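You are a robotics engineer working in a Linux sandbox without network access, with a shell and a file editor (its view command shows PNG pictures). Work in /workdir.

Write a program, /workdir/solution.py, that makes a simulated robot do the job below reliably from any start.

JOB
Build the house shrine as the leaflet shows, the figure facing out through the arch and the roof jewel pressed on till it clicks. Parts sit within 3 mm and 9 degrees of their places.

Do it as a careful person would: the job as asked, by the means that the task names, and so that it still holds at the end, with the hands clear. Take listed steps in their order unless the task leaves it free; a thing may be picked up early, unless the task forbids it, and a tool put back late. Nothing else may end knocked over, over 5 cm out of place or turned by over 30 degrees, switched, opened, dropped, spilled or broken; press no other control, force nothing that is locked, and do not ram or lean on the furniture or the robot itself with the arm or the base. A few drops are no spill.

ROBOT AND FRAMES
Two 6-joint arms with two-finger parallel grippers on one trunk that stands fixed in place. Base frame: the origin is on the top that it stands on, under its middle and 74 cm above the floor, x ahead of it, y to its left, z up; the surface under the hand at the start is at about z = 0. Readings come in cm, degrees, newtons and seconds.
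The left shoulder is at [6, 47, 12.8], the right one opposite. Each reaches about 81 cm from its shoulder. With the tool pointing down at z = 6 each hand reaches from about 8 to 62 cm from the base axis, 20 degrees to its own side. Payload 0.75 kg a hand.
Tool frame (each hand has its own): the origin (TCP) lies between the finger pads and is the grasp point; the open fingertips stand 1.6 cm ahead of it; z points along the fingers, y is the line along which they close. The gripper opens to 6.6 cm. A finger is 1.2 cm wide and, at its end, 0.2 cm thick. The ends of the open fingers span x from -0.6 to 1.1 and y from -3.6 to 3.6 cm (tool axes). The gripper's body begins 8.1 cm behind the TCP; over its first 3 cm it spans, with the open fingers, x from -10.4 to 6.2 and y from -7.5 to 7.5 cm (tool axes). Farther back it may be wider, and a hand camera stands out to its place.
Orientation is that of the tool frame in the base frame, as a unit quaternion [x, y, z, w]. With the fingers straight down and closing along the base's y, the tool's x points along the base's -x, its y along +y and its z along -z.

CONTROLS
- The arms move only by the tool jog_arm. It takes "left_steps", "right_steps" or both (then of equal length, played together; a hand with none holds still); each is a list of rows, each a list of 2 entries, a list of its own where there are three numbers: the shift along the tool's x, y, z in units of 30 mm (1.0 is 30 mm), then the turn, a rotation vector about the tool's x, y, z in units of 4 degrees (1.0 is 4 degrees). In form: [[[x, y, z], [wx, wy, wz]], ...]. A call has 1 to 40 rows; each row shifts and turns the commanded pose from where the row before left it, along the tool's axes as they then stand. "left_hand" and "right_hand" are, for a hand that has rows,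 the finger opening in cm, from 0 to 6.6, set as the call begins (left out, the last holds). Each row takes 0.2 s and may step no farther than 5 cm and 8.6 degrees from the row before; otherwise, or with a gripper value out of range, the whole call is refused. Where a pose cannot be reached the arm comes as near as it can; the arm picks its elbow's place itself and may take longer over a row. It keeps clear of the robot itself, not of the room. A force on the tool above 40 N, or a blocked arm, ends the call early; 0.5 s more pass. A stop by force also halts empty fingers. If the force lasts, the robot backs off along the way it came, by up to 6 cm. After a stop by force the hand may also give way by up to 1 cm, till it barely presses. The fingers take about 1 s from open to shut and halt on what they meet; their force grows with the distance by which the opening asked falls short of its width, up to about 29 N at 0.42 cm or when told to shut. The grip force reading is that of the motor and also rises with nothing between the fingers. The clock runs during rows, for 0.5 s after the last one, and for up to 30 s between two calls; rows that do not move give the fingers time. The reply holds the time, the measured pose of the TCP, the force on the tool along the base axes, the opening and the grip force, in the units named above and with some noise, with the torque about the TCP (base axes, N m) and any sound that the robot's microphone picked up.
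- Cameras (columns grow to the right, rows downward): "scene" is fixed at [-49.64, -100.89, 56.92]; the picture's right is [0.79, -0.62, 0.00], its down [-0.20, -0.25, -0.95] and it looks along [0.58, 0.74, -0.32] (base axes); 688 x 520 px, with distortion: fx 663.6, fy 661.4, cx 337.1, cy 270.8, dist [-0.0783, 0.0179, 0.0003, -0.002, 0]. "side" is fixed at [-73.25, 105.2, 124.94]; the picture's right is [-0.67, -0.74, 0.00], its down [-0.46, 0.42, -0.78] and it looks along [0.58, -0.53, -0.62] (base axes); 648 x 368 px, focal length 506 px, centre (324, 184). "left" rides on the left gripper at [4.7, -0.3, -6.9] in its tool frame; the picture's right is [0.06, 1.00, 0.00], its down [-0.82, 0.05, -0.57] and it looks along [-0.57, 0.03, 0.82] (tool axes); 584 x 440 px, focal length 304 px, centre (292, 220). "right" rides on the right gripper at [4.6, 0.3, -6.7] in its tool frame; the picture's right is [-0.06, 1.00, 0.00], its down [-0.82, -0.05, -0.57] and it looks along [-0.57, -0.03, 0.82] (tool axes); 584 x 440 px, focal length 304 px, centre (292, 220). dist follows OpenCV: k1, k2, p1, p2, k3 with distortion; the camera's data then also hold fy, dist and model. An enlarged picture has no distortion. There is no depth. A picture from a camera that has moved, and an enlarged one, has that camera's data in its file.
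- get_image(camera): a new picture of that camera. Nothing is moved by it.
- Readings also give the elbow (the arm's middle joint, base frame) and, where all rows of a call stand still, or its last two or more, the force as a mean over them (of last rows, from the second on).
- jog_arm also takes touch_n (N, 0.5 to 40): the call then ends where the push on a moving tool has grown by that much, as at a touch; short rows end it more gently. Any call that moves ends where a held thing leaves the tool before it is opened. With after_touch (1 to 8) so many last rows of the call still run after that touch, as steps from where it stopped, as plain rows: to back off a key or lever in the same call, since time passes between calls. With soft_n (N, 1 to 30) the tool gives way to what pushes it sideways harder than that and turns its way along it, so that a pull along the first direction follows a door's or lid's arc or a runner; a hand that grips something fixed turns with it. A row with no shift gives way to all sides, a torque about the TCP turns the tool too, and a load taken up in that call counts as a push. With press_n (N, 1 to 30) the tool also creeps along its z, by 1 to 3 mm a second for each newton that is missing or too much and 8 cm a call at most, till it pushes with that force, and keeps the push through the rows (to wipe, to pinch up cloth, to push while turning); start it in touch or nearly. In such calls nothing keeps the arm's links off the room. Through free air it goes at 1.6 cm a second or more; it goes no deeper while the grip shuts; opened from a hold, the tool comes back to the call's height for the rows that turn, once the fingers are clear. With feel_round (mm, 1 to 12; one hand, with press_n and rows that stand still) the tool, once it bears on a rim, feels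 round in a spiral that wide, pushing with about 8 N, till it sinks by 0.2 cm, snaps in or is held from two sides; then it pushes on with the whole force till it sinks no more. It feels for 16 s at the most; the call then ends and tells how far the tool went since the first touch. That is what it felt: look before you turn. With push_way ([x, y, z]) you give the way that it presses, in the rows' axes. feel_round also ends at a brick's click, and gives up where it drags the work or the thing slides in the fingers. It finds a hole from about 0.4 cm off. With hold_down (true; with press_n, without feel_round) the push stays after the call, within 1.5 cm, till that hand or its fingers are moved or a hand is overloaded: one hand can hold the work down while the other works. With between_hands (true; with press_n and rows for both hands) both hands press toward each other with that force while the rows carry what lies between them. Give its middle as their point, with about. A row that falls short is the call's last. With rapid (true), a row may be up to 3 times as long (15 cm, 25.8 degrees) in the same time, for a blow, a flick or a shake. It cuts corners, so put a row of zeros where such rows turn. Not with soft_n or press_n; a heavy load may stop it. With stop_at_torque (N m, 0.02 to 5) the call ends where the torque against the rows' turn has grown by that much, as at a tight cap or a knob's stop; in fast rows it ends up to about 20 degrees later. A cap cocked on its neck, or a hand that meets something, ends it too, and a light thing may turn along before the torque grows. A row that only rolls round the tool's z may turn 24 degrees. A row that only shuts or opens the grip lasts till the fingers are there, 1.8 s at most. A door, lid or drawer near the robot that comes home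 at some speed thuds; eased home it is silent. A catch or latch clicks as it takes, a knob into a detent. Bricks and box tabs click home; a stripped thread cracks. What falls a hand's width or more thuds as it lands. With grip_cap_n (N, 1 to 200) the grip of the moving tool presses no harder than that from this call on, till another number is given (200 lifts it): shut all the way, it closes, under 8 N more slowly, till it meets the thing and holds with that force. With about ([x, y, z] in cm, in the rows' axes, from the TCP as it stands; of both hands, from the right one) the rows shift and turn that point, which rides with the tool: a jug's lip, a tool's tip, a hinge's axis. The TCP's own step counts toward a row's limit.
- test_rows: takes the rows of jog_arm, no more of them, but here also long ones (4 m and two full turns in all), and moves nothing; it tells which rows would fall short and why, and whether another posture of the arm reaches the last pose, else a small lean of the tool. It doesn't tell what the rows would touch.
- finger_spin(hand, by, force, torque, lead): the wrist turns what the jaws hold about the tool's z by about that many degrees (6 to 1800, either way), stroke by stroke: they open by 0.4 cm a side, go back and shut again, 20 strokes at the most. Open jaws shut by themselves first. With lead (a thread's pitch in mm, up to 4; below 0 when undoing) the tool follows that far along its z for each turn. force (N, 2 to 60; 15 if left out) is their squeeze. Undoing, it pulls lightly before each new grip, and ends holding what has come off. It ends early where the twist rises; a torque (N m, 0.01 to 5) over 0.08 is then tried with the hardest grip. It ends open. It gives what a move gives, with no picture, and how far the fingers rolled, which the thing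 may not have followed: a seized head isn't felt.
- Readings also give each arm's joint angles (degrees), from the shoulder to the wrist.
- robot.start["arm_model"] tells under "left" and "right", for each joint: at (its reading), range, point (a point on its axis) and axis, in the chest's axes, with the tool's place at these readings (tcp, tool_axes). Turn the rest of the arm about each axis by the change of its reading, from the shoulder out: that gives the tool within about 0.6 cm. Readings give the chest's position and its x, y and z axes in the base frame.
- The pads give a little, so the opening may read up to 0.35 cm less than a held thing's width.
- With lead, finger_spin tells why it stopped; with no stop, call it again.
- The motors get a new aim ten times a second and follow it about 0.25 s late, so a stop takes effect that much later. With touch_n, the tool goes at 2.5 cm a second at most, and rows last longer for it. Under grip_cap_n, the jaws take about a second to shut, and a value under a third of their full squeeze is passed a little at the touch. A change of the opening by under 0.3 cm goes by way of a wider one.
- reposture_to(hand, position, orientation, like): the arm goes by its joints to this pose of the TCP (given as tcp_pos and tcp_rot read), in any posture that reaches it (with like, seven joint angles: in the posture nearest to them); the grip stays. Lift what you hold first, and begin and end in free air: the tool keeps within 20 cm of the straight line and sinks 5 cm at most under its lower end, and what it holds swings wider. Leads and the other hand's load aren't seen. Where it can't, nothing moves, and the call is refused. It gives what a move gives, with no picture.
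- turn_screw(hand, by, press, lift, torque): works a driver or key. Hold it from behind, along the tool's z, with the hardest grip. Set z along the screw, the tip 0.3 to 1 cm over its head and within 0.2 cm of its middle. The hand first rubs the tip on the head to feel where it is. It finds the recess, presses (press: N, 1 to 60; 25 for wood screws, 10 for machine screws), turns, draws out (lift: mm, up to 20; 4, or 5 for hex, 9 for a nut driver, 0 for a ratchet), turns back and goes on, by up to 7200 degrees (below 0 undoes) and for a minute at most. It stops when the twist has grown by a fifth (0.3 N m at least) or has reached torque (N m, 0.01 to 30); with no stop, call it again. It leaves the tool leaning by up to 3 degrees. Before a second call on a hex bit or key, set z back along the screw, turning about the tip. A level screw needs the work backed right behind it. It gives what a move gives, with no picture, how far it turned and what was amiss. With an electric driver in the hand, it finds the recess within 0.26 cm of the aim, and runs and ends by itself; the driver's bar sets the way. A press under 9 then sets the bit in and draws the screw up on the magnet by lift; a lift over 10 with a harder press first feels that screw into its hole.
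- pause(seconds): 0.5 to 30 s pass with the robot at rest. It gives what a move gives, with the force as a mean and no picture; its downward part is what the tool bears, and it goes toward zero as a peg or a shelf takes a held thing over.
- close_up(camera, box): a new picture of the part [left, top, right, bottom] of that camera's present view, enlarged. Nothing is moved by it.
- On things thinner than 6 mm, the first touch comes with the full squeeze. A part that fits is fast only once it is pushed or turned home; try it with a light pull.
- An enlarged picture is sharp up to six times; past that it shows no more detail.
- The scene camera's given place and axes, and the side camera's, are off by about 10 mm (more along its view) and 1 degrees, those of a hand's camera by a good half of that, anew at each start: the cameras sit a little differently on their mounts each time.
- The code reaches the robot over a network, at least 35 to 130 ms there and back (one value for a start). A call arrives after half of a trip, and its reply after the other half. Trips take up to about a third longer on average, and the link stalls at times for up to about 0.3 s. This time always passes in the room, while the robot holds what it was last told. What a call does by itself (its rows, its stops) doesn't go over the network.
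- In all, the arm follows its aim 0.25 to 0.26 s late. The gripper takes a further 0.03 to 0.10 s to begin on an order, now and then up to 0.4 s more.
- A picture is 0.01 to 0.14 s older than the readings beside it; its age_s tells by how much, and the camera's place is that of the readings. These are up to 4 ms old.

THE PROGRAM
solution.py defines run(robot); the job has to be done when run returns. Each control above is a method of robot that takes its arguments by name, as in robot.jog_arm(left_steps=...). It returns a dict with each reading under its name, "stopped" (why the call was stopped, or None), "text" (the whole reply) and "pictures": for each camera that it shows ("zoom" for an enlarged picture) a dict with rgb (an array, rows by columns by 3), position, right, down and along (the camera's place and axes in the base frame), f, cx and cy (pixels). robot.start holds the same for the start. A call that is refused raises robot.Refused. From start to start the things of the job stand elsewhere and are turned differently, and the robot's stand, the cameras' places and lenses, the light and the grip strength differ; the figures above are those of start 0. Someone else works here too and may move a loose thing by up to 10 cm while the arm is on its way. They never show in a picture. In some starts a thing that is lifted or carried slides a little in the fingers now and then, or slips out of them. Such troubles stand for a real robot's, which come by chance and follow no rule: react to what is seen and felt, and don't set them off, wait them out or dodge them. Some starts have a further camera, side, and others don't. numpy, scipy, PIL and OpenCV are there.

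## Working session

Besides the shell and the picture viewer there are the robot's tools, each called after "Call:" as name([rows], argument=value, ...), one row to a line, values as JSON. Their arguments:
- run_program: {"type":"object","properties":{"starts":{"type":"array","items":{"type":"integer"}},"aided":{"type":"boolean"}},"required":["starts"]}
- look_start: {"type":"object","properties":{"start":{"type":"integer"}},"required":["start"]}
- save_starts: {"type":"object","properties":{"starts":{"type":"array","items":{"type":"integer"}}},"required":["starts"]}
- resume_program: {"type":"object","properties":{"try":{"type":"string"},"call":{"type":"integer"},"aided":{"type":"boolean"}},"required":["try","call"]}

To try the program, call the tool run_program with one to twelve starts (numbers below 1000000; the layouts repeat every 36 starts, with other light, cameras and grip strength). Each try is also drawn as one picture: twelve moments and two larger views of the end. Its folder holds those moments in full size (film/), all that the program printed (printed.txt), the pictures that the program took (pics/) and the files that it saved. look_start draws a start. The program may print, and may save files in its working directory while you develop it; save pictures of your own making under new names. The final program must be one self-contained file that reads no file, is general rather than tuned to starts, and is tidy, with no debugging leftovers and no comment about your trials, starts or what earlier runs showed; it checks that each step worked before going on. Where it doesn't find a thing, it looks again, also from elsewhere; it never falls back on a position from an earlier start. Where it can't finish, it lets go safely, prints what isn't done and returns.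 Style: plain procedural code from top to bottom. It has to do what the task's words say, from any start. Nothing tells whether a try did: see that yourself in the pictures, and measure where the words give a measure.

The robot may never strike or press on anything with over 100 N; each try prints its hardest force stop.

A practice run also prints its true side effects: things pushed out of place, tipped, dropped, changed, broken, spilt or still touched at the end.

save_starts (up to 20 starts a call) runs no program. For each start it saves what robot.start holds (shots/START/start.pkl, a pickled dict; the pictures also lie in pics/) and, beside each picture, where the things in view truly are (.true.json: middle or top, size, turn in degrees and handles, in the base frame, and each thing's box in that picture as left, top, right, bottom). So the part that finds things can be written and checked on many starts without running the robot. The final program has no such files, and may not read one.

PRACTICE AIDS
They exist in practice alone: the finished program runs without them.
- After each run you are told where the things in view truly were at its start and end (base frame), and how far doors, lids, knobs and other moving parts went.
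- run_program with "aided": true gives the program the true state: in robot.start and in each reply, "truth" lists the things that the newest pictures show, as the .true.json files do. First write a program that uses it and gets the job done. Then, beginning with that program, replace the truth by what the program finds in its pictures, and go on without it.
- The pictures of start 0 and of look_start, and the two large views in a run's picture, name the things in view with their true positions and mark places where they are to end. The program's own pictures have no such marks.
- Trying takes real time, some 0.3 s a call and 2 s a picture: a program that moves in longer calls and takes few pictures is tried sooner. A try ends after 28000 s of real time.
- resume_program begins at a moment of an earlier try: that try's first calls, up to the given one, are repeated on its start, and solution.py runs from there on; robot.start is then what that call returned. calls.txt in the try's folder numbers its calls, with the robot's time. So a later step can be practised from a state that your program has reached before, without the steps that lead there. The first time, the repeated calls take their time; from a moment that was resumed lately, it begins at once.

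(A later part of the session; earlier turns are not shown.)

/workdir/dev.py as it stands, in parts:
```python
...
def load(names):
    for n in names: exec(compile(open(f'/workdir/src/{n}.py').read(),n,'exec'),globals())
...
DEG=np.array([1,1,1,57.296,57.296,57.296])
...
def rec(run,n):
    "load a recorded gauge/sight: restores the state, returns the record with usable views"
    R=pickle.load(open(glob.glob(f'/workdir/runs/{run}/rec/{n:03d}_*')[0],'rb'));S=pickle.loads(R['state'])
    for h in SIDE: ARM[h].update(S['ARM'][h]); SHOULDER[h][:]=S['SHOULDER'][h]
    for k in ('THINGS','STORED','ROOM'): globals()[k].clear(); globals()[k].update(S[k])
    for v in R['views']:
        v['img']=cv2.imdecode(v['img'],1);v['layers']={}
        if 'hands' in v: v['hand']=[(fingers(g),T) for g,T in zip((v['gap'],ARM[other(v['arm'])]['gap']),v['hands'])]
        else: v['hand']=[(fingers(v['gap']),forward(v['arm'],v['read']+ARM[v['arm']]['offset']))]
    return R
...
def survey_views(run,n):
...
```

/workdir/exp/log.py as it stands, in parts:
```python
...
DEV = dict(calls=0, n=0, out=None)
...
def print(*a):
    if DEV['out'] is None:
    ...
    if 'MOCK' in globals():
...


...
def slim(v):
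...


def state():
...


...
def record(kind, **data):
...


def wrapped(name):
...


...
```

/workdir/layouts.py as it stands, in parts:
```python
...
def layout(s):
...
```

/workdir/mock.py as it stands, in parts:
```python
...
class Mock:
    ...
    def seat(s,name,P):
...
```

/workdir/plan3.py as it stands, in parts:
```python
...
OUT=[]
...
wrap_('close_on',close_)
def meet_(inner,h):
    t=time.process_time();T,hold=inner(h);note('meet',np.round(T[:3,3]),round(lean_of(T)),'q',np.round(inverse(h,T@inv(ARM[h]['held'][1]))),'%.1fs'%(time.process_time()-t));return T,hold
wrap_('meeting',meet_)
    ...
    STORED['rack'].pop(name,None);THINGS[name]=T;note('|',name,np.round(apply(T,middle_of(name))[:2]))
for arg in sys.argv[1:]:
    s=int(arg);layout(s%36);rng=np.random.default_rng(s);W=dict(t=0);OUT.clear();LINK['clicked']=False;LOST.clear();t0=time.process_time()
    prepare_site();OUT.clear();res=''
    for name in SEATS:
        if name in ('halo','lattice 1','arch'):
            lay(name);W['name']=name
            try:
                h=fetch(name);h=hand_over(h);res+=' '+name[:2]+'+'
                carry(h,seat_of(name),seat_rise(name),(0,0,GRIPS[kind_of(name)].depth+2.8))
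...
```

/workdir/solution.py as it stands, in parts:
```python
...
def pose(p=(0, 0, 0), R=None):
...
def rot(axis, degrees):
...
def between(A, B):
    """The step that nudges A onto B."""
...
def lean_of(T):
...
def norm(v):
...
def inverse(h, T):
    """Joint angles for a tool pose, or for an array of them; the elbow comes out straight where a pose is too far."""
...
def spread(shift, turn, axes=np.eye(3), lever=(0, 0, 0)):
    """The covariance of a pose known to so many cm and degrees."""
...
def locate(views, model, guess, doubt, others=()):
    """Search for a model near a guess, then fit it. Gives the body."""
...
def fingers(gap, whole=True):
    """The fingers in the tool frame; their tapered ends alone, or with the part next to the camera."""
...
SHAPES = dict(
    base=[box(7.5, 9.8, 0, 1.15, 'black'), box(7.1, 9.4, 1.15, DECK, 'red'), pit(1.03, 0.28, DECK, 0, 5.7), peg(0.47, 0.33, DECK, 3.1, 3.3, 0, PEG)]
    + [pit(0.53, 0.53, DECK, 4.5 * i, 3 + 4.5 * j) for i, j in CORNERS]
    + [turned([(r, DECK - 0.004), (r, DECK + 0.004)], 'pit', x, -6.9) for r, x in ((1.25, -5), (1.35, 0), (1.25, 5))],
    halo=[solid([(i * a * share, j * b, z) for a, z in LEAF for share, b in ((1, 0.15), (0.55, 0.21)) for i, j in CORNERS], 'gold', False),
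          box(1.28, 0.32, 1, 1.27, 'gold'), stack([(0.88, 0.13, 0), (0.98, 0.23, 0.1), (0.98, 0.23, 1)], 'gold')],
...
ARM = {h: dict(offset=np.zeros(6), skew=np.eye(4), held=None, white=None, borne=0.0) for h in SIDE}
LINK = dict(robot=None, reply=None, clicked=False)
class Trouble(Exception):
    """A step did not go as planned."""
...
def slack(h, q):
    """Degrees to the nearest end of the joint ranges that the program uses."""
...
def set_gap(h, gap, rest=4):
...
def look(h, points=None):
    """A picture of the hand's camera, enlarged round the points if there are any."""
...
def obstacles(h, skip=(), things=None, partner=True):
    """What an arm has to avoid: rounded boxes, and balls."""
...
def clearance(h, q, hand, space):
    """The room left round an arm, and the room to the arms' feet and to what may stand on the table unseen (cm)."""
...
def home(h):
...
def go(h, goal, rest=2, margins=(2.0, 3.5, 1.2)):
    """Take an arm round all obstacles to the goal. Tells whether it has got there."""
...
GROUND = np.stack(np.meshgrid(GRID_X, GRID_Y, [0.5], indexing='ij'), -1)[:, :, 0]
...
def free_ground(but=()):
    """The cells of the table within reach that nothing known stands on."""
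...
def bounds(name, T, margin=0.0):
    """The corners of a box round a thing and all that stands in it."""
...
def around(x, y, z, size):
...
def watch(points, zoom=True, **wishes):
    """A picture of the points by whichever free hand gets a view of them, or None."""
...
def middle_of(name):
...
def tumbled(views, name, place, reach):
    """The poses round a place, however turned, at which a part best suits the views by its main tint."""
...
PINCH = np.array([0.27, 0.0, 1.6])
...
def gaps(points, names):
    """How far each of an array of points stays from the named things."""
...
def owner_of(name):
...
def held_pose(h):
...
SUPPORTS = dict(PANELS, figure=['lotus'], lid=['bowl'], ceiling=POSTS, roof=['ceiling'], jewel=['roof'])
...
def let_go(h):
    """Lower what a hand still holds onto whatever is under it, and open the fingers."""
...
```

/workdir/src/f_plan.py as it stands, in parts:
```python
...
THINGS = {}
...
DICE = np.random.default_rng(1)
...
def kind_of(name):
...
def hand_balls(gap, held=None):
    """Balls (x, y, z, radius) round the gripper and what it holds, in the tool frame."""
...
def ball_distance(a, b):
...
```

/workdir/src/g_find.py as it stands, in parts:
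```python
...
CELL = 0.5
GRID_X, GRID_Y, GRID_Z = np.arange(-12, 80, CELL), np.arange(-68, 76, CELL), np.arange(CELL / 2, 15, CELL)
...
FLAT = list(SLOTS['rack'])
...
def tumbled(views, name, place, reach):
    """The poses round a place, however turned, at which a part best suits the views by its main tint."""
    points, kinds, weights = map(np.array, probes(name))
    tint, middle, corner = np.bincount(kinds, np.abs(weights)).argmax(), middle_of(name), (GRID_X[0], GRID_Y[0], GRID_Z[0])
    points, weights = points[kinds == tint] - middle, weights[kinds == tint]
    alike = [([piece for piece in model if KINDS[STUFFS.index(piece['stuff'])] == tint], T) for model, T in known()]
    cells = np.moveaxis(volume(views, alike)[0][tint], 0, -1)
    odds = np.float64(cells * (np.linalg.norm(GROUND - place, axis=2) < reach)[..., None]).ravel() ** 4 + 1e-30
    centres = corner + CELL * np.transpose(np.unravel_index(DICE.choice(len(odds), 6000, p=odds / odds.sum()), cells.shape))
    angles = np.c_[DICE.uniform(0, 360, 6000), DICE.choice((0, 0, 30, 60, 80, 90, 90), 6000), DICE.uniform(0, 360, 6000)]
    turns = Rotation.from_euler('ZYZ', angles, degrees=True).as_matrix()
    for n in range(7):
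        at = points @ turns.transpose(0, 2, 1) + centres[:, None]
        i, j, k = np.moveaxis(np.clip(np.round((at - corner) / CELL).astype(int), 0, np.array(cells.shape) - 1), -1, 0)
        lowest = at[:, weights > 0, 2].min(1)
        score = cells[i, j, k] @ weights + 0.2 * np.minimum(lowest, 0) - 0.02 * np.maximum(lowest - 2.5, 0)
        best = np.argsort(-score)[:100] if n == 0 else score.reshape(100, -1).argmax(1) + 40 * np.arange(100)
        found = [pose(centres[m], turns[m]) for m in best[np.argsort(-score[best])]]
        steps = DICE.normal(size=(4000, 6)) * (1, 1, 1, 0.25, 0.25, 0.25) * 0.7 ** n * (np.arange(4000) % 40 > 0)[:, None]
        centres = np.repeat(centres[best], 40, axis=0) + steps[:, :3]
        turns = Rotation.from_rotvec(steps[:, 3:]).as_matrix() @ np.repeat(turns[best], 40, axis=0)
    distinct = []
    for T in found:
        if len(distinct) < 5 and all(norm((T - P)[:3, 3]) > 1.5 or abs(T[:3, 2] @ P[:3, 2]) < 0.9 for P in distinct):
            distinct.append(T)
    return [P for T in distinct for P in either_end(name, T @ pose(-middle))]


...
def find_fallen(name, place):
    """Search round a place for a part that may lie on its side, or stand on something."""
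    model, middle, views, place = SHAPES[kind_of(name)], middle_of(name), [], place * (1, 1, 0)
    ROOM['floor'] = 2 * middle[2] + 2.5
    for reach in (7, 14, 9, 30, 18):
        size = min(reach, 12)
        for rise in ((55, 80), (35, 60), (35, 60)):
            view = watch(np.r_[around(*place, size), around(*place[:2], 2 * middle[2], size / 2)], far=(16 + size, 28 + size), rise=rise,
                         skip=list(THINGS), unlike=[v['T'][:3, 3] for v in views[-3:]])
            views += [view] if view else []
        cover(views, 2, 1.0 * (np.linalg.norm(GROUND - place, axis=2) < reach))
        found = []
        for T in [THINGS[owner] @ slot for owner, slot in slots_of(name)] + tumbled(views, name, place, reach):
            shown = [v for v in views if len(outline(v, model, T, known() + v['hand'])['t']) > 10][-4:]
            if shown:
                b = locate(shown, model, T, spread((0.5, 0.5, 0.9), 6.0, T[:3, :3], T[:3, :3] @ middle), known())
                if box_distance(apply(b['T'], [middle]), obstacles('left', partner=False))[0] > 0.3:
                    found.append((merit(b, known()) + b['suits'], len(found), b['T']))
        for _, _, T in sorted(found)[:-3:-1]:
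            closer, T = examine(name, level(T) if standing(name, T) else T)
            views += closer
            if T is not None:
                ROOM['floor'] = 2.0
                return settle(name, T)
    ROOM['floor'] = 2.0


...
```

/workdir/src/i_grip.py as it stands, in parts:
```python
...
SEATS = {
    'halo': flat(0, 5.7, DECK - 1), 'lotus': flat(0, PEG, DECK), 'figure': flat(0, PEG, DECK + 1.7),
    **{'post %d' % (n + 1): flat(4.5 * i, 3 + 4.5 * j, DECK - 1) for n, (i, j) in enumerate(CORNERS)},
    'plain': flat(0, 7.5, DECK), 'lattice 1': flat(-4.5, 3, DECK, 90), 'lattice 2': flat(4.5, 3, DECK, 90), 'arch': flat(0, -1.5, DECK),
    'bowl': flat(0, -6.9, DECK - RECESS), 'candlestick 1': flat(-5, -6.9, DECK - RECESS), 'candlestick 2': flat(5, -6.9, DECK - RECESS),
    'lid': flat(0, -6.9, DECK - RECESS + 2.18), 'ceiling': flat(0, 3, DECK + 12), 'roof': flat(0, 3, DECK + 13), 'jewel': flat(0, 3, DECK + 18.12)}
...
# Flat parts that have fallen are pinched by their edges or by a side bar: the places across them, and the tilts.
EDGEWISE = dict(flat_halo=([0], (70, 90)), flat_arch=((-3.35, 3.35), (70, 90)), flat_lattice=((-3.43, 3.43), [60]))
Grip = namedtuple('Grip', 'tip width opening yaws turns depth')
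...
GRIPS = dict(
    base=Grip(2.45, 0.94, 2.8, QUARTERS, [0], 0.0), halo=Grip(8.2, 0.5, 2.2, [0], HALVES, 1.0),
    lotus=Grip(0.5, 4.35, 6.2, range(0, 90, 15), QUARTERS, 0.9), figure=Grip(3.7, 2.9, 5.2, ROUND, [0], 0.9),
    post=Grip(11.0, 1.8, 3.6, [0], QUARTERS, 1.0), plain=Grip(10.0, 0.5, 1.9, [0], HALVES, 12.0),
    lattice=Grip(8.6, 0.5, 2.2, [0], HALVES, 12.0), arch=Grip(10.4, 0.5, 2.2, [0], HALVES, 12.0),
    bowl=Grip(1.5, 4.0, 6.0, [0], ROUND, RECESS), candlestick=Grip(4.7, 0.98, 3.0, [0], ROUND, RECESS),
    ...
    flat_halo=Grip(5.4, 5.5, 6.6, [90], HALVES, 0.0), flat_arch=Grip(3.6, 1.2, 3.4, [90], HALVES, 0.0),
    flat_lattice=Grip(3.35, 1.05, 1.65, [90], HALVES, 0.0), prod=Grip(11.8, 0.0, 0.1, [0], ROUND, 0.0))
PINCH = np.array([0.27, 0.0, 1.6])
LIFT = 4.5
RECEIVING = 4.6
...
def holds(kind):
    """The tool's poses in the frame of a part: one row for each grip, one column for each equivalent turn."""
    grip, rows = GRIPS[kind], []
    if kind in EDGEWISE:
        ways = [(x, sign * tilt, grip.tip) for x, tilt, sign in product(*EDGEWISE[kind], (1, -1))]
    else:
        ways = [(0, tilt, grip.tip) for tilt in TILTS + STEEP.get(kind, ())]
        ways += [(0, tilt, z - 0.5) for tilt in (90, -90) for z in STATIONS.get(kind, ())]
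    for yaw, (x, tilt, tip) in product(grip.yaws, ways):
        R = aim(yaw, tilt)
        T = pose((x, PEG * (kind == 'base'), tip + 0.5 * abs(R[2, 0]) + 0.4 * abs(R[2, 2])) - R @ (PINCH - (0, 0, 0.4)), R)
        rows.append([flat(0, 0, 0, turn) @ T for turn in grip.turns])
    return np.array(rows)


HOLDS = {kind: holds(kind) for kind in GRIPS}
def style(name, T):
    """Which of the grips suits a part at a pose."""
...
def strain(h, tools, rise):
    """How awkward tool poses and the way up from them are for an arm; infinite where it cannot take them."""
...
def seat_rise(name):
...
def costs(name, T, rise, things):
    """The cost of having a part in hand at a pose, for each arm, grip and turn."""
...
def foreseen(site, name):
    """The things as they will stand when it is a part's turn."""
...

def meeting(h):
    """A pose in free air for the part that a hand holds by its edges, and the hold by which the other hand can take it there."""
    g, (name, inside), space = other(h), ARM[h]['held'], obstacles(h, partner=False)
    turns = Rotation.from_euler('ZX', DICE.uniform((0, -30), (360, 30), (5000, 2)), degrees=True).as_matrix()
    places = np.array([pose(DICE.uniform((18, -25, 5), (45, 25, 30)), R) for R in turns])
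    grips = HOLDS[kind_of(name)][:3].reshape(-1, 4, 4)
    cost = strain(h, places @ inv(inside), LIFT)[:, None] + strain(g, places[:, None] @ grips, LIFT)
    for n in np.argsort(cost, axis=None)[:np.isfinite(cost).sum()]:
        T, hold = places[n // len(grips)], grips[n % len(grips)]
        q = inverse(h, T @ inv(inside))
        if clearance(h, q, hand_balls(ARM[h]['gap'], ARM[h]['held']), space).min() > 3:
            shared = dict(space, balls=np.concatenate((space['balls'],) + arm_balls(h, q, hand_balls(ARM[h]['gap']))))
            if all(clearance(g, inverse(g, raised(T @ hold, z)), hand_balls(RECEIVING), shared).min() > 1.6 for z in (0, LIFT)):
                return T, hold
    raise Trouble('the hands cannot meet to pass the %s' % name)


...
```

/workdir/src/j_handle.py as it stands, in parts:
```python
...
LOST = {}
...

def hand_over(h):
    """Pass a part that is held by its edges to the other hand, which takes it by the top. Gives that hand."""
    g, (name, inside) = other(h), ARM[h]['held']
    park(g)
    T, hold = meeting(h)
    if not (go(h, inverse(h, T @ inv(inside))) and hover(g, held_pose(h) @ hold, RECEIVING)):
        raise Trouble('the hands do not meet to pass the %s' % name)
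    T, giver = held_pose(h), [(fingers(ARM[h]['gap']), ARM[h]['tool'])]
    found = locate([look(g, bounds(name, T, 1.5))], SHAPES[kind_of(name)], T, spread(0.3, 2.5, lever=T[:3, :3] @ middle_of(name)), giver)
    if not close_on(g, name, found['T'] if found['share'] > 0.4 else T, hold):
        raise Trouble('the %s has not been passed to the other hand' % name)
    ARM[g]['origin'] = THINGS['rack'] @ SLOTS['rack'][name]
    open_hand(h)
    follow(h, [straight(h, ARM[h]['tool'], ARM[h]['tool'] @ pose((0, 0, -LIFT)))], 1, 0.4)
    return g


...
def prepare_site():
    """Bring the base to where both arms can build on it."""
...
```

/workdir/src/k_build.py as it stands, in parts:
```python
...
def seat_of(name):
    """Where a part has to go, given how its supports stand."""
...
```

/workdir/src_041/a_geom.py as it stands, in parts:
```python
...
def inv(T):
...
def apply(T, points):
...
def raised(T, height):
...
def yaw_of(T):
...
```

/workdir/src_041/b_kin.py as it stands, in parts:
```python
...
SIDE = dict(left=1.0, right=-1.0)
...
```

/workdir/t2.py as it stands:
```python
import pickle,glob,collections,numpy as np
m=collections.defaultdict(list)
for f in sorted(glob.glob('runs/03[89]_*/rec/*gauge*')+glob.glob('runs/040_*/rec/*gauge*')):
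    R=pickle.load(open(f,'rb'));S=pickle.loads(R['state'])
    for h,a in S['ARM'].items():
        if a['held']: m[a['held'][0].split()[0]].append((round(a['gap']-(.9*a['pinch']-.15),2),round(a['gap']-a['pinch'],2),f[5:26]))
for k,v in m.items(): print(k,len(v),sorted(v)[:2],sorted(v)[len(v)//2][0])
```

```bash
cd /workdir && python - <<'EOF'
s=open('plan3.py').read()
s=s[:s.index("for arg in sys.argv")]+'''
for arg in sys.argv[1:]:
    s=int(arg);layout(s%36);rng=np.random.default_rng(s);W=dict(t=0);OUT.clear();LOST.clear()
    prepare_site();res=[]
    for name in FLAT:
        base=THINGS['base'];c=costs(name,base@SEATS[name],seat_rise(name),foreseen(base,name)).min((1,2));res.append('%s %4.1f/%4.1f'%(name[:2],*c))
    print(s,'rack',np.round(THINGS['rack'][:2,3]),'base',np.round(base[:2,3]),round(yaw_of(base)),' | '.join(res),flush=True)
'''
open('t2.py','w').write(s)
EOF
(OMP_NUM_THREADS=1 FAST=1 python t2.py 0 1 2 3 4 5 6 7 8 9 > /tmp/o0 2>&1 &  OMP_NUM_THREADS=1 FAST=1 python t2.py 10 11 12 13 14 15 16 17 18 19 > /tmp/o1 2>&1; wait); cat /tmp/o0 /tmp/o1 | cut -c1-260
```

```text
0 rack [ 33. -20.] base [22. -1.] -63 ha  0.3/ 0.3 | pl  1.4/ 2.2 | la  0.6/ 1.7 | ar  0.4/ 0.4 | la  inf/ 0.5
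1 rack [ 44. -34.] base [22. -5.] -76 ha  0.3/ 0.2 | pl  1.6/ 1.5 | la  2.5/ 1.0 | ar  0.6/ 0.3 | la  inf/ 0.3
2 rack [ 31. -29.] base [22.  1.] -71 ha  0.2/ 0.3 | pl  1.4/ 2.1 | la  0.4/ 2.4 | ar  0.4/ 0.4 | la  inf/ 0.8
3 rack [ 41. -22.] base [23. -4.] -78 ha  0.3/ 0.2 | pl  1.7/ 1.6 | la  1.8/ 1.4 | ar  0.6/ 0.3 | la  inf/ 0.4
4 rack [ 39. -23.] base [30. -1.] -77 ha  0.3/ 0.4 | pl  1.7/ 2.8 | la  1.6/ 2.7 | ar  0.6/ 0.6 | la  inf/ 0.8
5 rack [ 38. -34.] base [24. -5.] 103 ha  0.3/ 0.2 | pl  1.6/ 1.3 | la  inf/ 0.3 | ar  0.7/ 0.4 | la  inf/ 0.6
6 rack [ 32. -33.] base [20. -2.] -84 ha  0.3/ 0.2 | pl  1.7/ 1.5 | la  1.0/ 2.0 | ar  0.4/ 0.3 | la  inf/ 0.3
7 rack [ 38. -31.] base [22. -5.] -73 ha  0.3/ 0.2 | pl  1.6/ 1.6 | la  3.1/ 0.9 | ar  0.6/ 0.3 | la  inf/ 0.3
8 rack [ 41. -29.] base [23. -3.] -67 ha  0.3/ 0.3 | pl  1.6/ 1.9 | la  2.2/ 1.1 | ar  0.6/ 0.4 | la  inf/ 0.4
9 rack [ 39. -31.] base [22. -3.] -79 ha  0.3/ 0.2 | pl  1.7/ 1.6 | la  1.3/ 1.7 | ar  0.5/ 0.3 | la  inf/ 0.4
10 rack [ 36. -26.] base [22. -5.] 108 ha  0.3/ 0.2 | pl  1.6/ 1.3 | la  inf/ 0.3 | ar  0.6/ 0.3 | la  3.0/ 0.5
11 rack [ 47. -34.] base [22. -3.] -78 ha  0.3/ 0.3 | pl  1.6/ 1.7 | la  1.2/ 1.8 | ar  0.4/ 0.4 | la  inf/ 0.4
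12 rack [ 37. -30.] base [26. -5.] -70 ha  0.4/ 0.3 | pl  1.6/ 1.9 | la  inf/ 1.1 | ar  0.6/ 0.4 | la  inf/ 0.4
13 rack [ 34. -33.] base [23. -6.] -73 ha  0.4/ 0.2 | pl  1.6/ 1.5 | la  inf/ 0.9 | ar  0.6/ 0.3 | la  inf/ 0.3
14 rack [ 38. -27.] base [22. -5.] -63 ha  0.3/ 0.2 | pl  1.6/ 1.8 | la  2.4/ 0.8 | ar  0.7/ 0.3 | la  inf/ 0.3
15 rack [ 33. -20.] base [18. -9.] 80 ha  0.4/ 0.2 | pl  1.7/ 1.3 | la  inf/ 0.3 | ar  1.0/ 0.2 | la  2.9/ 0.3
16 rack [ 40. -30.] base [22. -5.] -163 ha  inf/ 0.2 | pl  inf/ 1.3 | la  1.5/ 0.4 | ar  inf/ 0.4 | la  1.5/ 0.3
17 rack [ 33. -31.] base [22. -7.] 20 ha  0.3/ 0.2 | pl  3.0/ 1.6 | la  0.9/ 0.3 | ar  inf/ 0.3 | la  0.9/ 0.6
18 rack [ 35. -25.] base [22. -3.] 96 ha  0.3/ 0.2 | pl  1.4/ 1.3 | la  inf/ 0.3 | ar  0.6/ 0.4 | la  1.2/ 1.3
19 rack [ 36. -15.] base [20.  1.] -67 ha  0.2/ 0.3 | pl  1.4/ 2.1 | la  0.3/ 2.2 | ar  0.4/ 0.4 | la  inf/ 0.7
```

```bash
cd /workdir && cat > t.py <<'EOF'
from dev import *
def balls(T,gap):
    b=hand_balls(gap);return np.c_[apply(T,b[:,:3]),b[:,3]]
for kind,xs,tips,tilts in (('halo',[0],(5.4,),(70,80,90)),('arch',(3.35,),(2.0,3.6),(60,70,90)),('lattice',(3.43,),(0.93,2.14,3.35),(60,))):
  for tip in tips:
    st='flat_'+kind;GRIPS[st]=GRIPS[st]._replace(tip=tip)
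    for tilt in tilts:
        EDGEWISE[st]=(xs,[tilt]);H=holds(st)
        for i,hold in enumerate(H[:,0]):
            out=[]
            for row_ in HOLDS[kind]:
                out.append(max(min(ball_distance(balls(hold,GRIPS[st].width),balls(raised(T,z),RECEIVING)) for z in (0,2,4.5)) for T in row_))
            print(kind,tip,tilt*(1,-1)[i],np.round(out,1))
EOF
python t.py
```

```text
halo 5.4 70 [-0.9 -0.5  0.6  0.8  0.2]
halo 5.4 -70 [0.5 0.5 0.5 0.9 0.5]
halo 5.4 80 [1.7 1.9 2.4 1.8 2.4]
halo 5.4 -80 [2.  2.  2.  2.2 2. ]
halo 5.4 90 [2.8 2.9 2.8 2.7 2.8]
halo 5.4 -90 [3.  3.1 3.1 3.  3.1]
arch 2.0 60 [-0.1  0.4  1.3  2.2  1.2]
arch 2.0 -60 [1.8 1.9 2.2 2.3 2.1]
arch 2.0 70 [2.4 2.7 3.3 3.9 3.2]
arch 2.0 -70 [3.2 3.3 3.4 3.5 3.4]
arch 2.0 90 [5.9 6.1 6.1 6.1 6.1]
arch 2.0 -90 [6.  6.1 6.2 6.2 6.1]
arch 3.6 60 [-0.6  0.1  1.3  1.7  1.1]
arch 3.6 -60 [1.3 1.5 2.  2.2 2. ]
arch 3.6 70 [1.8 2.3 2.7 2.7 2.6]
arch 3.6 -70 [2.6 2.8 3.1 3.2 3.1]
arch 3.6 90 [4.6 4.7 4.7 4.7 4.8]
arch 3.6 -90 [5.1 5.3 5.3 5.2 5.3]
lattice 0.93 60 [-0.3  0.4  1.3  2.2  1.3]
lattice 0.93 -60 [1.7 1.8 2.1 2.3 2.1]
lattice 2.14 60 [-0.6  0.2  1.3  1.5  1.2]
lattice 2.14 -60 [1.2 1.5 2.  2.1 2. ]
lattice 3.35 60 [-0.8  0.1  0.8  0.9  0.8]
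lattice 3.35 -60 [0.7 1.1 1.3 1.4 1.3]
```

```bash
cd /workdir && python - <<'EOF'
def sub(f,a,b,n=1):
    s=open(f).read(); assert s.count(a)>=1,(f,a); assert n==0 or s.count(a)==n,(f,a,s.count(a)); open(f,'w').write(s.replace(a,b))
f='src/i_grip.py'
sub(f,"flat_halo=([0], (70, 90)), flat_arch=((-3.35, 3.35), (70, 90)), flat_lattice=((-3.43, 3.43), [60]))","flat_halo=([0], (90, -90, -80)), flat_arch=((-3.35, 3.35), (90, -90, -70)), flat_lattice=((-3.43, 3.43), [-60]))")
sub(f,"[(x, sign * tilt, grip.tip) for x, tilt, sign in product(*EDGEWISE[kind], (1, -1))]","list(product(*EDGEWISE[kind], [grip.tip]))")
sub(f,"flat_lattice=Grip(3.35,","flat_lattice=Grip(0.93,")
sub(f,'''def meeting(h):
    """A pose in free air for the part that a hand holds by its edges, and the hold by which the other hand can take it there."""''',
'''def meeting(h, seat):
    """A pose in free air for the part that a hand holds by its edges, and the hold by which the other hand can take it on to its seat."""''')
sub(f,'''    grips = HOLDS[kind_of(name)][:3].reshape(-1, 4, 4)
    cost = strain(h, places @ inv(inside), LIFT)[:, None] + strain(g, places[:, None] @ grips, LIFT)
    for n in np.argsort(cost, axis=None)[:np.isfinite(cost).sum()]:
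        T, hold = places[n // len(grips)], grips[n % len(grips)]
''','''    grips, onward = HOLDS[kind_of(name)], costs(name, seat, seat_rise(name) + 0.5, THINGS)[list(SIDE).index(g)].min(1, keepdims=True)
    cost = strain(h, places @ inv(inside), LIFT)[:, None, None] + strain(g, places[:, None, None] @ grips, LIFT) + 2 * onward
    for n, row, turn in np.argwhere(np.isfinite(cost))[np.argsort(cost[np.isfinite(cost)])]:
        T, hold = places[n], grips[row, turn]
''')
f='src/j_handle.py'
sub(f,"def hand_over(h):","def hand_over(h, seat):")
sub(f,"meeting(h)","meeting(h, seat)")
sub('src/k_build.py',"hand_over(h)","hand_over(h, seat_of(name))")
sub('plan3.py',"hand_over(h)","hand_over(h,seat_of(name))")
sub('plan3.py',"def meet_(inner,h):","def meet_(inner,h,s):")
sub('plan3.py',"T,hold=inner(h);","T,hold=inner(h,s);")
EOF
(OMP_NUM_THREADS=1 FAST=1 python plan3.py 0 1 2 3 4 5 > /tmp/o0 2>&1 &  OMP_NUM_THREADS=1 FAST=1 python plan3.py 6 7 8 9 10 11 > /tmp/o1 2>&1; wait); cat /tmp/o0 /tmp/o1 | cut -c1-200
```

```text
0  ha+ laF ar+ cpu 13 MB 264 | halo [ 26. -16.]; drag True; cost halo 24.9; close r 1 True; meet [29.  1. 18.] 21 q [ 48.  15.  92.  76.  56. -97.] 0.1s; close l 22 True
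      lattice 1 [ 22. -16.]; drag True; drag True; drag True; cost lattice 1 inf; FAILED Trouble('no grip on the lattice 1 is within reach')
      arch [41. -3.]; cost arch 21.3; close r 1 True; meet [22.  3. 22.] 21 q [ 52.  28.  69.  70.  78. -92.] 0.2s; close l 32 True
1  ha+ la+ ar+ cpu 12 MB 264 | halo [ 26. -18.]; cost halo 23.5; close r 11 True; meet [22. -3.  8.] 11 q [ 51.  47.  58.  58. 116.  61.] 0.1s; close l 16 True
      lattice 1 [ 29. -32.]; cost lattice 1 21.6; close r 30 True; meet [19. 24. 14.] 0 q [ 75.  42.  58.  49.  32. 122.] 0.2s; close l 36 True
      arch [ 47. -18.]; cost arch 24.4; close r 20 True; meet [30. 11. 17.] 4 q [ 82.  30.  71. -67.  46. -98.] 0.2s; close l 25 True
2  ha+ la+ ar+ cpu 12 MB 264 | halo [ 42. -35.]; cost halo 21.0; close r 1 True; meet [39.  7. 15.] 21 q [ 45.  38.  61.  71.  58. -88.] 0.1s; close l 21 True
      lattice 1 [ 45. -32.]; cost lattice 1 21.0; close r 31 True; meet [21. 15. 21.] 1 q [  84.   22.   79.  -57.   38. -110.] 0.1s; close l 1 True
      arch [ 32. -14.]; cost arch 32.8; close r 21 True; meet [19. 13. 27.] 2 q [  91.   20.   71.  -55.   41. -117.] 0.1s; close l 25 True
3  ha+ la+ ar+ cpu 11 MB 264 | halo [ 32. -22.]; drag True; cost halo 20.9; close r 1 True; meet [23.  9. 26.] 21 q [ 67.  11.  82.  46.  26. -50.] 0.1s; close l 24 True
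      lattice 1 [ 28. -15.]; cost lattice 1 22.1; close r 30 True; meet [23. 12. 21.] 4 q [ 62.  25.  72.  54.  60. 104.] 0.1s; close l 24 True
      arch [ 17. -21.]; cost arch 20.9; close r 1 True; meet [24.  5. 22.] 21 q [57. 12. 94. 76. 53. 85.] 0.1s; close l 32 True
4  ha+ la+ ar+ cpu 14 MB 264 | halo [ 25. -18.]; cost halo 24.1; close r 1 True; meet [25.  4. 13.] 21 q [  52.   24.   89.   77.   64. -106.] 0.2s; close l 24 True
      lattice 1 [ 37. -43.]; cost lattice 1 24.6; close r 29 True; meet [21.  6. 14.] 7 q [ 67.  12. 103.  59.  33. 101.] 0.2s; close l 25 True
      arch [ 51. -20.]; cost arch 20.6; close r 1 True; meet [26. 12. 29.] 21 q [ 68.  16.  74.  43.  29. -46.] 0.1s; close l 32 True
5  ha+ laF arF cpu 14 MB 273 | halo [ 30. -30.]; drag True; cost halo 20.6; close r 1 True; meet [21.  0. 20.] 21 q [52. 19. 83. 70. 81. 80.] 0.1s; close l 25 True
      lattice 1 [ 34. -18.]; drag True; cost lattice 1 24.8; close r 29 True; FAILED Trouble('the hands cannot meet to pass the lattice 1')
      arch [ 38. -15.]; drag False; drag False; drag False; cost arch inf; FAILED Trouble('no grip on the arch is within reach')
6  ha+ la+ ar+ cpu 15 MB 287 | halo [ 25. -20.]; drag True; cost halo 22.4; close r 9 True; meet [19.  6. 16.] 11 q [56. 27. 79. 72. 75. 79.] 0.1s; close l 17 True
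      lattice 1 [ 22. -15.]; cost lattice 1 21.7; close r 30 True; meet [20. 20. 21.] 3 q [ 75.  31.  63.  34.  36. 138.] 0.2s; close l 12 True
      arch [ 25. -16.]; cost arch 20.8; close r 1 True; meet [31.  8. 17.] 22 q [ 82.  34.  67. -71.  57.  90.] 0.1s; close l 32 True
7  ha+ laF arF cpu 13 MB 287 | halo [ 37. -46.]; drag True; cost halo 20.5; close r 1 True; meet [34. -6.  8.] 21 q [  36.   39.   74.   65.   95. -117.] 0.2s; close l 23 True
      lattice 1 [ 26. -19.]; drag False; drag False; drag False; cost lattice 1 inf; FAILED Trouble('no grip on the lattice 1 is within reach')
      arch [ 27. -27.]; drag False; drag False; drag False; cost arch inf; FAILED Trouble('no grip on the arch is within reach')
8  haF la+ ar+ cpu 13 MB 287 | halo [ 30. -28.]; drag True; drag True; drag True; cost halo inf; FAILED Trouble('no grip on the halo is within reach')
      lattice 1 [ 27. -28.]; cost lattice 1 21.4; close r 31 True; meet [28. 14. 21.] 1 q [  76.   25.   74.  -50.   37. -119.] 0.1s; close l 25 True
      arch [ 30. -19.]; cost arch 21.2; close r 1 True; meet [26. 11. 23.] 21 q [  82.   20.   80.  -64.   28. -108.] 0.1s; close l 32 True
9  ha+ la+ ar+ cpu 14 MB 287 | halo [ 32. -13.]; cost halo 30.4; close r 1 True; meet [18. 13. 15.] 21 q [65. 29. 77. 76. 50. 86.] 0.2s; close l 25 True
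      lattice 1 [ 31. -19.]; cost lattice 1 24.6; close r 30 True; meet [19. 13. 26.] 2 q [  84.   16.   76.  -40.   41. -131.] 0.2s; close l 25 True
      arch [ 20. -22.]; cost arch 20.5; close r 1 True; meet [18. 15. 29.] 21 q [ 89.  24.  61. -43.  36.  47.] 0.1s; close l 32 True
10  ha+ laF ar+ cpu 16 MB 287 | halo [ 29. -17.]; drag True; cost halo 20.5; close r 1 True; meet [27.  7. 15.] 21 q [ 51.  36.  64.  71.  78. -96.] 0.2s; close l 25 True
      lattice 1 [ 26. -19.]; cost lattice 1 26.9; close r 31 True; FAILED Trouble('the hands cannot meet to pass the lattice 1')
      arch [ 23. -18.]; cost arch 20.5; close r 1 True; meet [24. 16. 29.] 21 q [  75.   23.   62.  -30.   30. -147.] 0.2s; close l 42 True
11  haF la+ ar+ cpu 13 MB 287 | halo [ 35. -32.]; drag True; drag True; drag True; cost halo inf; FAILED Trouble('no grip on the halo is within reach')
      lattice 1 [ 34. -13.]; cost lattice 1 22.4; close r 31 True; meet [22. 15. 25.] 2 q [  80.   22.   71.  -38.   40. -133.] 0.1s; close l 25 True
      arch [ 41. -23.]; cost arch 20.5; close r 1 True; meet [20.  7. 25.] 22 q [ 62.  12.  85.  63.  38. 107.] 0.1s; close l 33 True
```

```bash
cd /workdir && cat > exp/drop2.py <<'EOF'


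# ---- practice only: let flat parts fall to rehearse the recovery
START = int(re.findall(r'start(\d+)', os.getcwd())[-1])
ORDER = [['halo', 'arch'], ['arch', 'lattice 1'], ['lattice 2', 'halo'], ['halo', 'lattice 1']][START % 4]
DEV.update(limit=640, dropped=[])


@wrapped('fetch')
def _(inner, name):
    h = inner(name)
    if name not in DEV['dropped']:
        DEV['dropped'].append(name)
        dice = np.random.default_rng(START + len(DEV['dropped']))
        here, spots = held_pose(h), GROUND[free_ground()]
        room = gaps(spots, set(THINGS))
        aim_at = (here[:3, 3] + THINGS['base'][:3, 3]) / 2 + dice.normal(size=3) * (4, 4, 0)
        for n in np.argsort(np.linalg.norm(spots - aim_at, axis=1) + 3 * np.maximum(6 - room, 0))[:400:20]:
            goal = pose((*spots[n][:2], 5), here[:3, :3] @ rot('x', dice.choice((-14, 14)))) @ inv(ARM[h]['held'][1])
            if slack(h, inverse(h, goal)) > 0 and clearance(h, inverse(h, goal), hand_balls(1, ARM[h]['held']), obstacles(h))[0] > 1.5 and go(h, inverse(h, goal)):
                break
        set_gap(h, 3.0, 8)
        set_gap(h, 0, 5)
        print('DROPPED', name, held_pose(h)[:3, 3])
        DEV['score'] += 'D'
        raise Trouble('dropped for practice')
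    return h


@wrapped('set_in')
def _(inner, h):
    name = ARM[h]['held'][0]
    if name == 'halo':
        return inner(h)
    T = held_pose(h)
    view = watch(bounds(name, T, 1.5), skip=[name], far=(20, 30), rise=(15, 45), unlike=[T[:3, 3] + T[:3, 0]])
    if view:
        b = locate([view], SHAPES[kind_of(name)], T, spread(0.4, 3), [(fingers(ARM[h]['gap']), ARM[h]['tool'])])
        print('  in hand', '%.2f' % b['share'], between(inv(ARM[h]['tool']) @ T, inv(ARM[h]['tool']) @ b['T']) * DEG)
    DEV['score'] += 'H'
    raise KeyError('practice over')


@wrapped('seat_part')
def _(inner, name):
    if name != 'halo':
        return
    for name in ORDER:
        saved = SUPPORTS.pop(name, None)
        try:
            inner(name)
        except (Trouble, KeyError) as t:
            if 'time limit' in str(t):
                raise
            DEV['score'] += 'F' * isinstance(t, Trouble)
            LOST.clear()
            for h in SIDE:
                if ARM[h]['held']:
                    set_gap(h, ARM[h]['gap'], 1)
                    if go(h, home(h)):
                        let_go(h)
    raise Trouble('practice over')


@wrapped('tumbled')
def _(inner, views, name, place, reach):
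    found = inner(views, name, place, reach)
    n = record('tumbled', name=name, views=[slim(v) for v in views], place=place, reach=reach, found=found, state=pickle.dumps(state()))
    print('  tumbled', n, name, reach, len(views), [(np.round(apply(T, middle_of(name)), 1).tolist(), round(lean_of(T))) for T in found[:6:2]])
    return found


@wrapped('settle')
def _(inner, name, T):
    inner(name, T)
    print('  settled', name, apply(T, middle_of(name)), round(lean_of(T)), np.round(T[2, 1], 2), owner_of(name))


@wrapped('close_on')
def _(inner, h, name, T, hold):
    old = globals()['set_gap']

    def spy(h, gap, *a):
        old(h, gap, *a)
        print('    gap', gap, ARM[h]['gap'])
        if gap == 0 and name in DEV['dropped']:
            look(h, around(*apply(ARM[h]['tool'], PINCH), 5))
    globals()['set_gap'] = spy
    try:
        result = inner(h, name, T, hold)
    finally:
        globals()['set_gap'] = old
    print('  close_on', h, name, style(name, T), result)
    return result


@wrapped('hand_over')
def _(inner, h, seat):
    old = globals()['locate']

    def spy(views, model, T, *a):
        b = old(views, model, T, *a)
        n = record('pass', name=ARM[h]['held'][0], views=[slim(views[0])], guess=T, T=b['T'], state=pickle.dumps(state()))
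        print('  passing', n, '%.2f' % b['share'], between(np.eye(4), inv(T @ pose((0, 0, 10))) @ b['T'] @ pose((0, 0, 10))) * DEG, 'gap', ARM[h]['gap'])
        return b
    globals()['locate'] = spy
    DEV['score'] += 'P'
    try:
        return inner(h, seat)
    finally:
        globals()['locate'] = old


@wrapped('drag_clear')
def _(inner, name):
    print('  dragging', name)
    DEV['score'] += 'G'
    inner(name)


@wrapped('find_near')
def _(inner, name, place, fallen):
    if name in DEV.setdefault('gone', []) or LINK['reply']['time_s'] > DEV['limit'] + 150:
        raise Trouble('gone')
    try:
        inner(name, place, fallen)
    except Trouble:
        DEV['gone'].append(name)
        raise
EOF
cat build.sh; ./build.sh exp/log.py exp/drop2.py && python -m pyflakes solution.py 2>/dev/null | head; python -c "import ast;ast.parse(open('solution.py').read())"
cat > t.py <<'EOF'
from dev import *
import time
for run,n,name,place,lo in (('041_start7022',79,'arch',(31,-24,0),696),('041_start7027',16,'halo',(20,5,0),184)):
    views=survey_views(run,n);S=open(f'runs/{run}/trace.txt').read()
    V=[v for v in views if v['k']>lo]
    print(run,[v['k'] for v in V][:30],LOST)
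    THINGS.pop(name,None)
    for count,reach in ((3,7),(3,14),(8,14)):
        F=tumbled(V[:count],name,LOST[name],reach)
        print(count,reach,[(np.round(apply(T,middle_of(name)),1).tolist(),round(lean_of(T)),round(T[2,1],1)) for T in F[::2]])
EOF
sed -i "s/for k in ('THINGS','STORED','ROOM'): globals()\[k\].clear(); globals()\[k\].update(S\[k\])/for k in ('THINGS','STORED','ROOM','LOST'): globals()[k].clear(); globals()[k].update(S.get(k,{}))/" dev.py; python t.py
```

```text
#!/bin/bash
cd /workdir; cat src/*.py $@ > solution.py; python -m py_compile solution.py && wc -l solution.py
2762 solution.py
041_start7022 [699, 702, 703, 706, 707, 710, 711, 714, 715, 717, 718, 729, 730, 734, 735, 742, 755, 759, 762, 765, 768, 771, 774, 777, 780, 783, 786, 789, 792, 796] {'arch': array([ 37.64, -15.84,   0.  ])}
3 7 [([31.1, -21.0, 6.0], 78, np.float64(-0.7)), ([34.7, -22.8, 3.6], 59, np.float64(0.8)), ([31.7, -16.3, 4.4], 63, np.float64(0.7)), ([43.5, -11.7, 8.4], 8, np.float64(0.1)), ([34.6, -23.5, 2.9], 96, np.float64(0.7))]
3 14 [([31.0, -21.2, 5.5], 47, np.float64(0.6)), ([44.5, -7.8, 5.7], 17, np.float64(-0.3)), ([41.7, -7.2, 7.9], 15, np.float64(-0.2))]
8 14 [([34.1, -24.7, 4.6], 59, np.float64(-0.7)), ([30.5, -18.2, 5.8], 52, np.float64(-0.7)), ([48.8, -12.3, 6.2], 31, np.float64(0.4)), ([33.9, -21.9, 4.7], 111, np.float64(0.6))]
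041_start7027 [199, 202, 208, 222, 225, 228, 232, 235, 238, 241, 245, 248, 251, 254, 258, 261, 264, 267, 270, 274, 277] {'halo': array([29.48, -3.68,  0.  ])}
3 7 [([23.3, -3.1, 3.5], 97, np.float64(-0.2)), ([24.6, -4.6, 4.4], 53, np.float64(-0.1)), ([23.5, -1.4, 3.2], 78, np.float64(0.4)), ([25.8, -7.3, 5.4], 8, np.float64(0.1)), ([24.1, -5.5, 3.6], 89, np.float64(0.3))]
3 14 [([26.2, -15.7, 4.4], 57, np.float64(0.8)), ([24.3, -14.6, 4.5], 74, np.float64(0.6)), ([22.2, -18.6, 3.0], 57, np.float64(-0.8)), ([23.7, -17.6, 3.2], 119, np.float64(-0.7)), ([24.0, -15.5, 2.6], 94, np.float64(0.7))]
8 14 [([24.6, 5.5, 1.5], 83, np.float64(-0.8)), ([25.3, 5.3, 1.9], 106, np.float64(0.8)), ([18.4, 0.6, 13.1], 23, np.float64(-0.3)), ([25.4, 4.5, 3.5], 110, np.float64(-0.8))]
```

```bash
cd /workdir && cp src/g_find.py /tmp/g_old.py && python - <<'EOF'
def sub(f,a,b,n=1):
    s=open(f).read(); assert s.count(a)>=1,(f,a); assert n==0 or s.count(a)==n,(f,a,s.count(a)); open(f,'w').write(s.replace(a,b))
f='src/g_find.py'
sub(f,'''.ravel() ** 4 + 1e-30
    centres = corner + CELL * np.transpose(np.unravel_index(DICE.choice(len(odds), 6000, p=odds / odds.sum()), cells.shape))
    angles = np.c_[DICE.uniform(0, 360, 6000), DICE.choice((0, 0, 30, 60, 80, 90, 90), 6000), DICE.uniform(0, 360, 6000)]
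    turns = Rotation.from_euler('ZYZ', angles, degrees=True).as_matrix()
''',''' ** 4
    odds = (odds / (1 + GRID_Z)).ravel() + 1e-30
    spots = corner + CELL * np.transpose(np.unravel_index(DICE.choice(len(odds), 6000, p=odds / odds.sum()), cells.shape))
    leans, rolls = ((60, 80, 90, 90, 90), (90, -90)) if name in FLAT else ((0, 0, 30, 60, 80, 90, 90), range(360))
    turns = Rotation.from_euler('ZYZ', np.transpose([DICE.choice(angles, 6000) for angles in (range(360), leans, rolls)]), degrees=True).as_matrix()
    centres = spots - np.einsum('nij,nj->ni', turns, DICE.choice(points[weights > 0], 6000))
''')
sub(f,"0.02 * np.maximum(lowest - 2.5, 0)","0.02 * np.maximum(lowest - 0.5, 0)")
EOF
cat > t.py <<'EOF'
from dev import *
import time
for run,n,name,truth,lo in (('041_start7022',79,'arch',(42,-31.4,.25),696),('041_start7027',16,'halo',(24.9,5.7,1),184)):
    views=survey_views(run,n)
    V=[v for v in views if v['k']>lo]
    THINGS.pop(name,None)
    for count,reach in ((3,8),(3,17),(7,17),(11,17),(15,17),(25,30)):
        F=tumbled(V[:count],name,LOST[name],reach)
        print(count,reach,[(round(norm(apply(T,middle_of(name))-truth),1),round(lean_of(T)),round(float(T[2,1]),1)) for T in F[::2]])
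EOF
python t.py; ls runs/037*/rec/*tumbled* | wc -l
```

```text
3 8 [(6.4, 76, -0.9), (3.3, 88, -0.9), (9.1, 64, -0.9), (4.5, 90, 1.0), (9.7, 128, 0.8)]
3 17 [(36.5, 116, 0.9), (21.9, 59, 0.8), (30.1, 42, 0.7), (9.7, 115, 0.9), (7.6, 109, -0.9)]
7 17 [(5.5, 83, -0.9), (23.4, 68, -0.9), (8.7, 76, 0.9), (25.7, 59, -0.9), (22.1, 119, -0.8)]
11 17 [(9.8, 72, -0.8), (8.0, 77, -0.9), (20.9, 63, 0.6), (3.7, 85, -0.9), (36.4, 65, -0.9)]
15 17 [(5.5, 79, -0.9), (3.0, 96, -1.0), (23.9, 111, -0.9), (36.4, 116, 0.8), (22.9, 69, 0.9)]
25 30 [(0.1, 90, -1.0), (18.8, 55, -0.7), (2.9, 100, 1.0), (20.9, 77, 0.6), (20.9, 87, -0.9)]
3 8 [(8.6, 82, 1.0), (7.2, 79, 1.0), (9.2, 82, -1.0), (7.0, 78, -1.0), (6.1, 79, 1.0)]
3 17 [(25.2, 51, -0.8), (21.1, 55, 0.8), (27.2, 63, -0.8), (22.4, 57, -0.7), (25.8, 53, -0.7)]
7 17 [(0.5, 87, -0.9), (1.6, 115, -0.8), (2.0, 66, -0.8), (4.0, 37, 0.6), (1.5, 103, -1.0)]
11 17 [(0.7, 91, 0.9), (1.8, 67, -0.8), (2.2, 117, 0.8), (1.7, 77, 1.0), (1.3, 97, -0.9)]
15 17 [(0.6, 87, 0.9), (0.9, 109, -0.8), (1.9, 64, 0.9), (1.7, 71, -0.9), (1.8, 87, 1.0)]
25 30 [(0.3, 91, -0.9), (1.2, 110, -0.8), (1.2, 111, -0.9), (2.0, 84, -0.9), (1.7, 92, -0.9)]
44
```

```bash
cd /workdir && cat > t.py <<'EOF'
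from dev import *
import sys
for f in sorted(glob.glob('runs/037*/rec/*tumbled*'))[int(sys.argv[1])::2]:
    run,n=f.split('/')[1],int(os.path.basename(f)[:3])
    name=os.path.basename(f)[12:-4];T=None
    for g in sorted(glob.glob(f'runs/{run}/rec/*examine_{name}.pkl')):
        if int(os.path.basename(g)[:3])>n:
            T=pickle.load(open(g,'rb'))['T']
            if T is not None: break
    if T is None: continue
    R=rec(run,n);name=R['name'];mid=middle_of(name)
    F=tumbled(R['views'],name,R['place'],R['reach'])
    def best(F):
        d=[(norm(apply(P,mid)-apply(T,mid))+np.degrees(np.arccos(min(1,P[:3,2]@T[:3,2])))/15,i) for i,P in enumerate(F)];return '%.1f(%d)'%min(d)
    print(run,n,name,round(lean_of(T)),R['reach'],'old',best(R['found']),'new',best(F),flush=True)
EOF
(OMP_NUM_THREADS=1 python t.py 0 > /tmp/o0 &  OMP_NUM_THREADS=1 python t.py 1 > /tmp/o1; wait); sort /tmp/o0 /tmp/o1
```

```text
037_start4041 21 post 1 0 7 old 0.6(0) new 0.3(2)
037_start4041 30 post 2 90 7 old 1.1(1) new 0.7(0)
037_start4041 39 plain 77 7 old 6.8(0) new 4.4(8)
037_start4041 42 plain 77 14 old 18.1(3) new 1.6(0)
037_start4041 45 plain 77 9 old 1.5(5) new 1.2(1)
037_start4041 51 candlestick 1 93 7 old 2.8(2) new 1.1(7)
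037_start4048 16 lotus 0 7 old 1.1(0) new 0.8(0)
037_start4048 25 figure 90 7 old 0.9(2) new 1.8(1)
037_start4048 29 figure 87 7 old 0.8(4) new 0.7(2)
037_start4048 39 post 1 90 7 old 0.9(0) new 0.7(4)
037_start4048 43 post 1 90 7 old 1.5(1) new 0.7(0)
037_start4048 46 post 1 90 7 old 1.1(1) new 0.6(0)
037_start4048 54 post 2 0 7 old 0.6(1) new 0.6(0)
037_start4050 17 post 1 0 7 old 0.7(1) new 0.4(2)
037_start4050 26 post 2 0 7 old 0.9(2) new 0.9(0)
037_start4050 35 plain 4 7 old 10.8(0) new 16.0(9)
037_start4050 38 plain 4 14 old 2.8(1) new 2.1(1)
037_start4050 44 plain 0 7 old 3.9(0) new 4.0(0)
037_start4050 57 candlestick 1 93 7 old 0.3(2) new 1.7(3)
037_start4050 61 candlestick 1 93 7 old 1.0(3) new 0.2(3)
037_start4053 16 post 1 1 7 old 0.9(2) new 0.7(1)
037_start4053 25 post 2 24 7 old 1.7(1) new 1.6(1)
037_start4053 35 plain 1 7 old 2.4(3) new 1.6(0)
037_start4053 47 candlestick 1 93 7 old 0.4(0) new 0.7(2)
037_start4053 51 candlestick 1 93 7 old 0.9(0) new 0.7(0)
037_start4054 16 lotus 0 7 old 0.7(0) new 0.6(0)
037_start4054 25 figure 0 7 old 0.8(0) new 1.3(0)
037_start4054 37 post 1 0 7 old 1.2(1) new 0.7(4)
037_start4054 46 post 2 0 7 old 0.4(0) new 0.6(0)
037_start4056 18 post 1 0 7 old 0.3(0) new 1.2(4)
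037_start4056 27 post 2 14 7 old 1.2(1) new 1.9(3)
037_start4056 36 plain 90 7 old 8.3(8) new 7.3(9)
037_start4056 39 plain 90 14 old 9.9(6) new 0.8(0)
037_start4056 42 plain 90 9 old 1.6(1) new 0.4(1)
037_start4056 48 candlestick 1 94 7 old 0.8(2) new 0.5(0)
037_start4057 19 lotus 0 7 old 0.4(0) new 0.6(0)
037_start4057 28 figure 0 7 old 0.3(0) new 0.7(0)
037_start4057 37 post 1 105 7 old 0.5(0) new 0.5(1)
037_start4057 41 post 1 90 7 old 0.6(1) new 0.8(0)
037_start4057 51 post 2 97 7 old 0.3(0) new 0.2(1)
037_start4060 20 lotus 0 7 old 0.7(0) new 0.4(0)
037_start4060 29 figure 91 7 old 1.3(0) new 1.2(0)
037_start4060 40 post 1 100 7 old 0.6(1) new 1.2(1)
037_start4060 49 post 2 90 7 old 0.5(1) new 0.4(1)
```

```bash
cd /workdir && sed -i 's/leans, rolls = ((60, 80, 90, 90, 90), (90, -90))/leans, rolls = ((0, 60, 80, 90, 90, 90), (90, -90))/; s/for reach in (7, 14, 9, 30, 18):/for reach in (7, 17, 11, 30, 20):/' src/g_find.py && ./build.sh exp/log.py exp/drop2.py
```

```text
2764 solution.py
```

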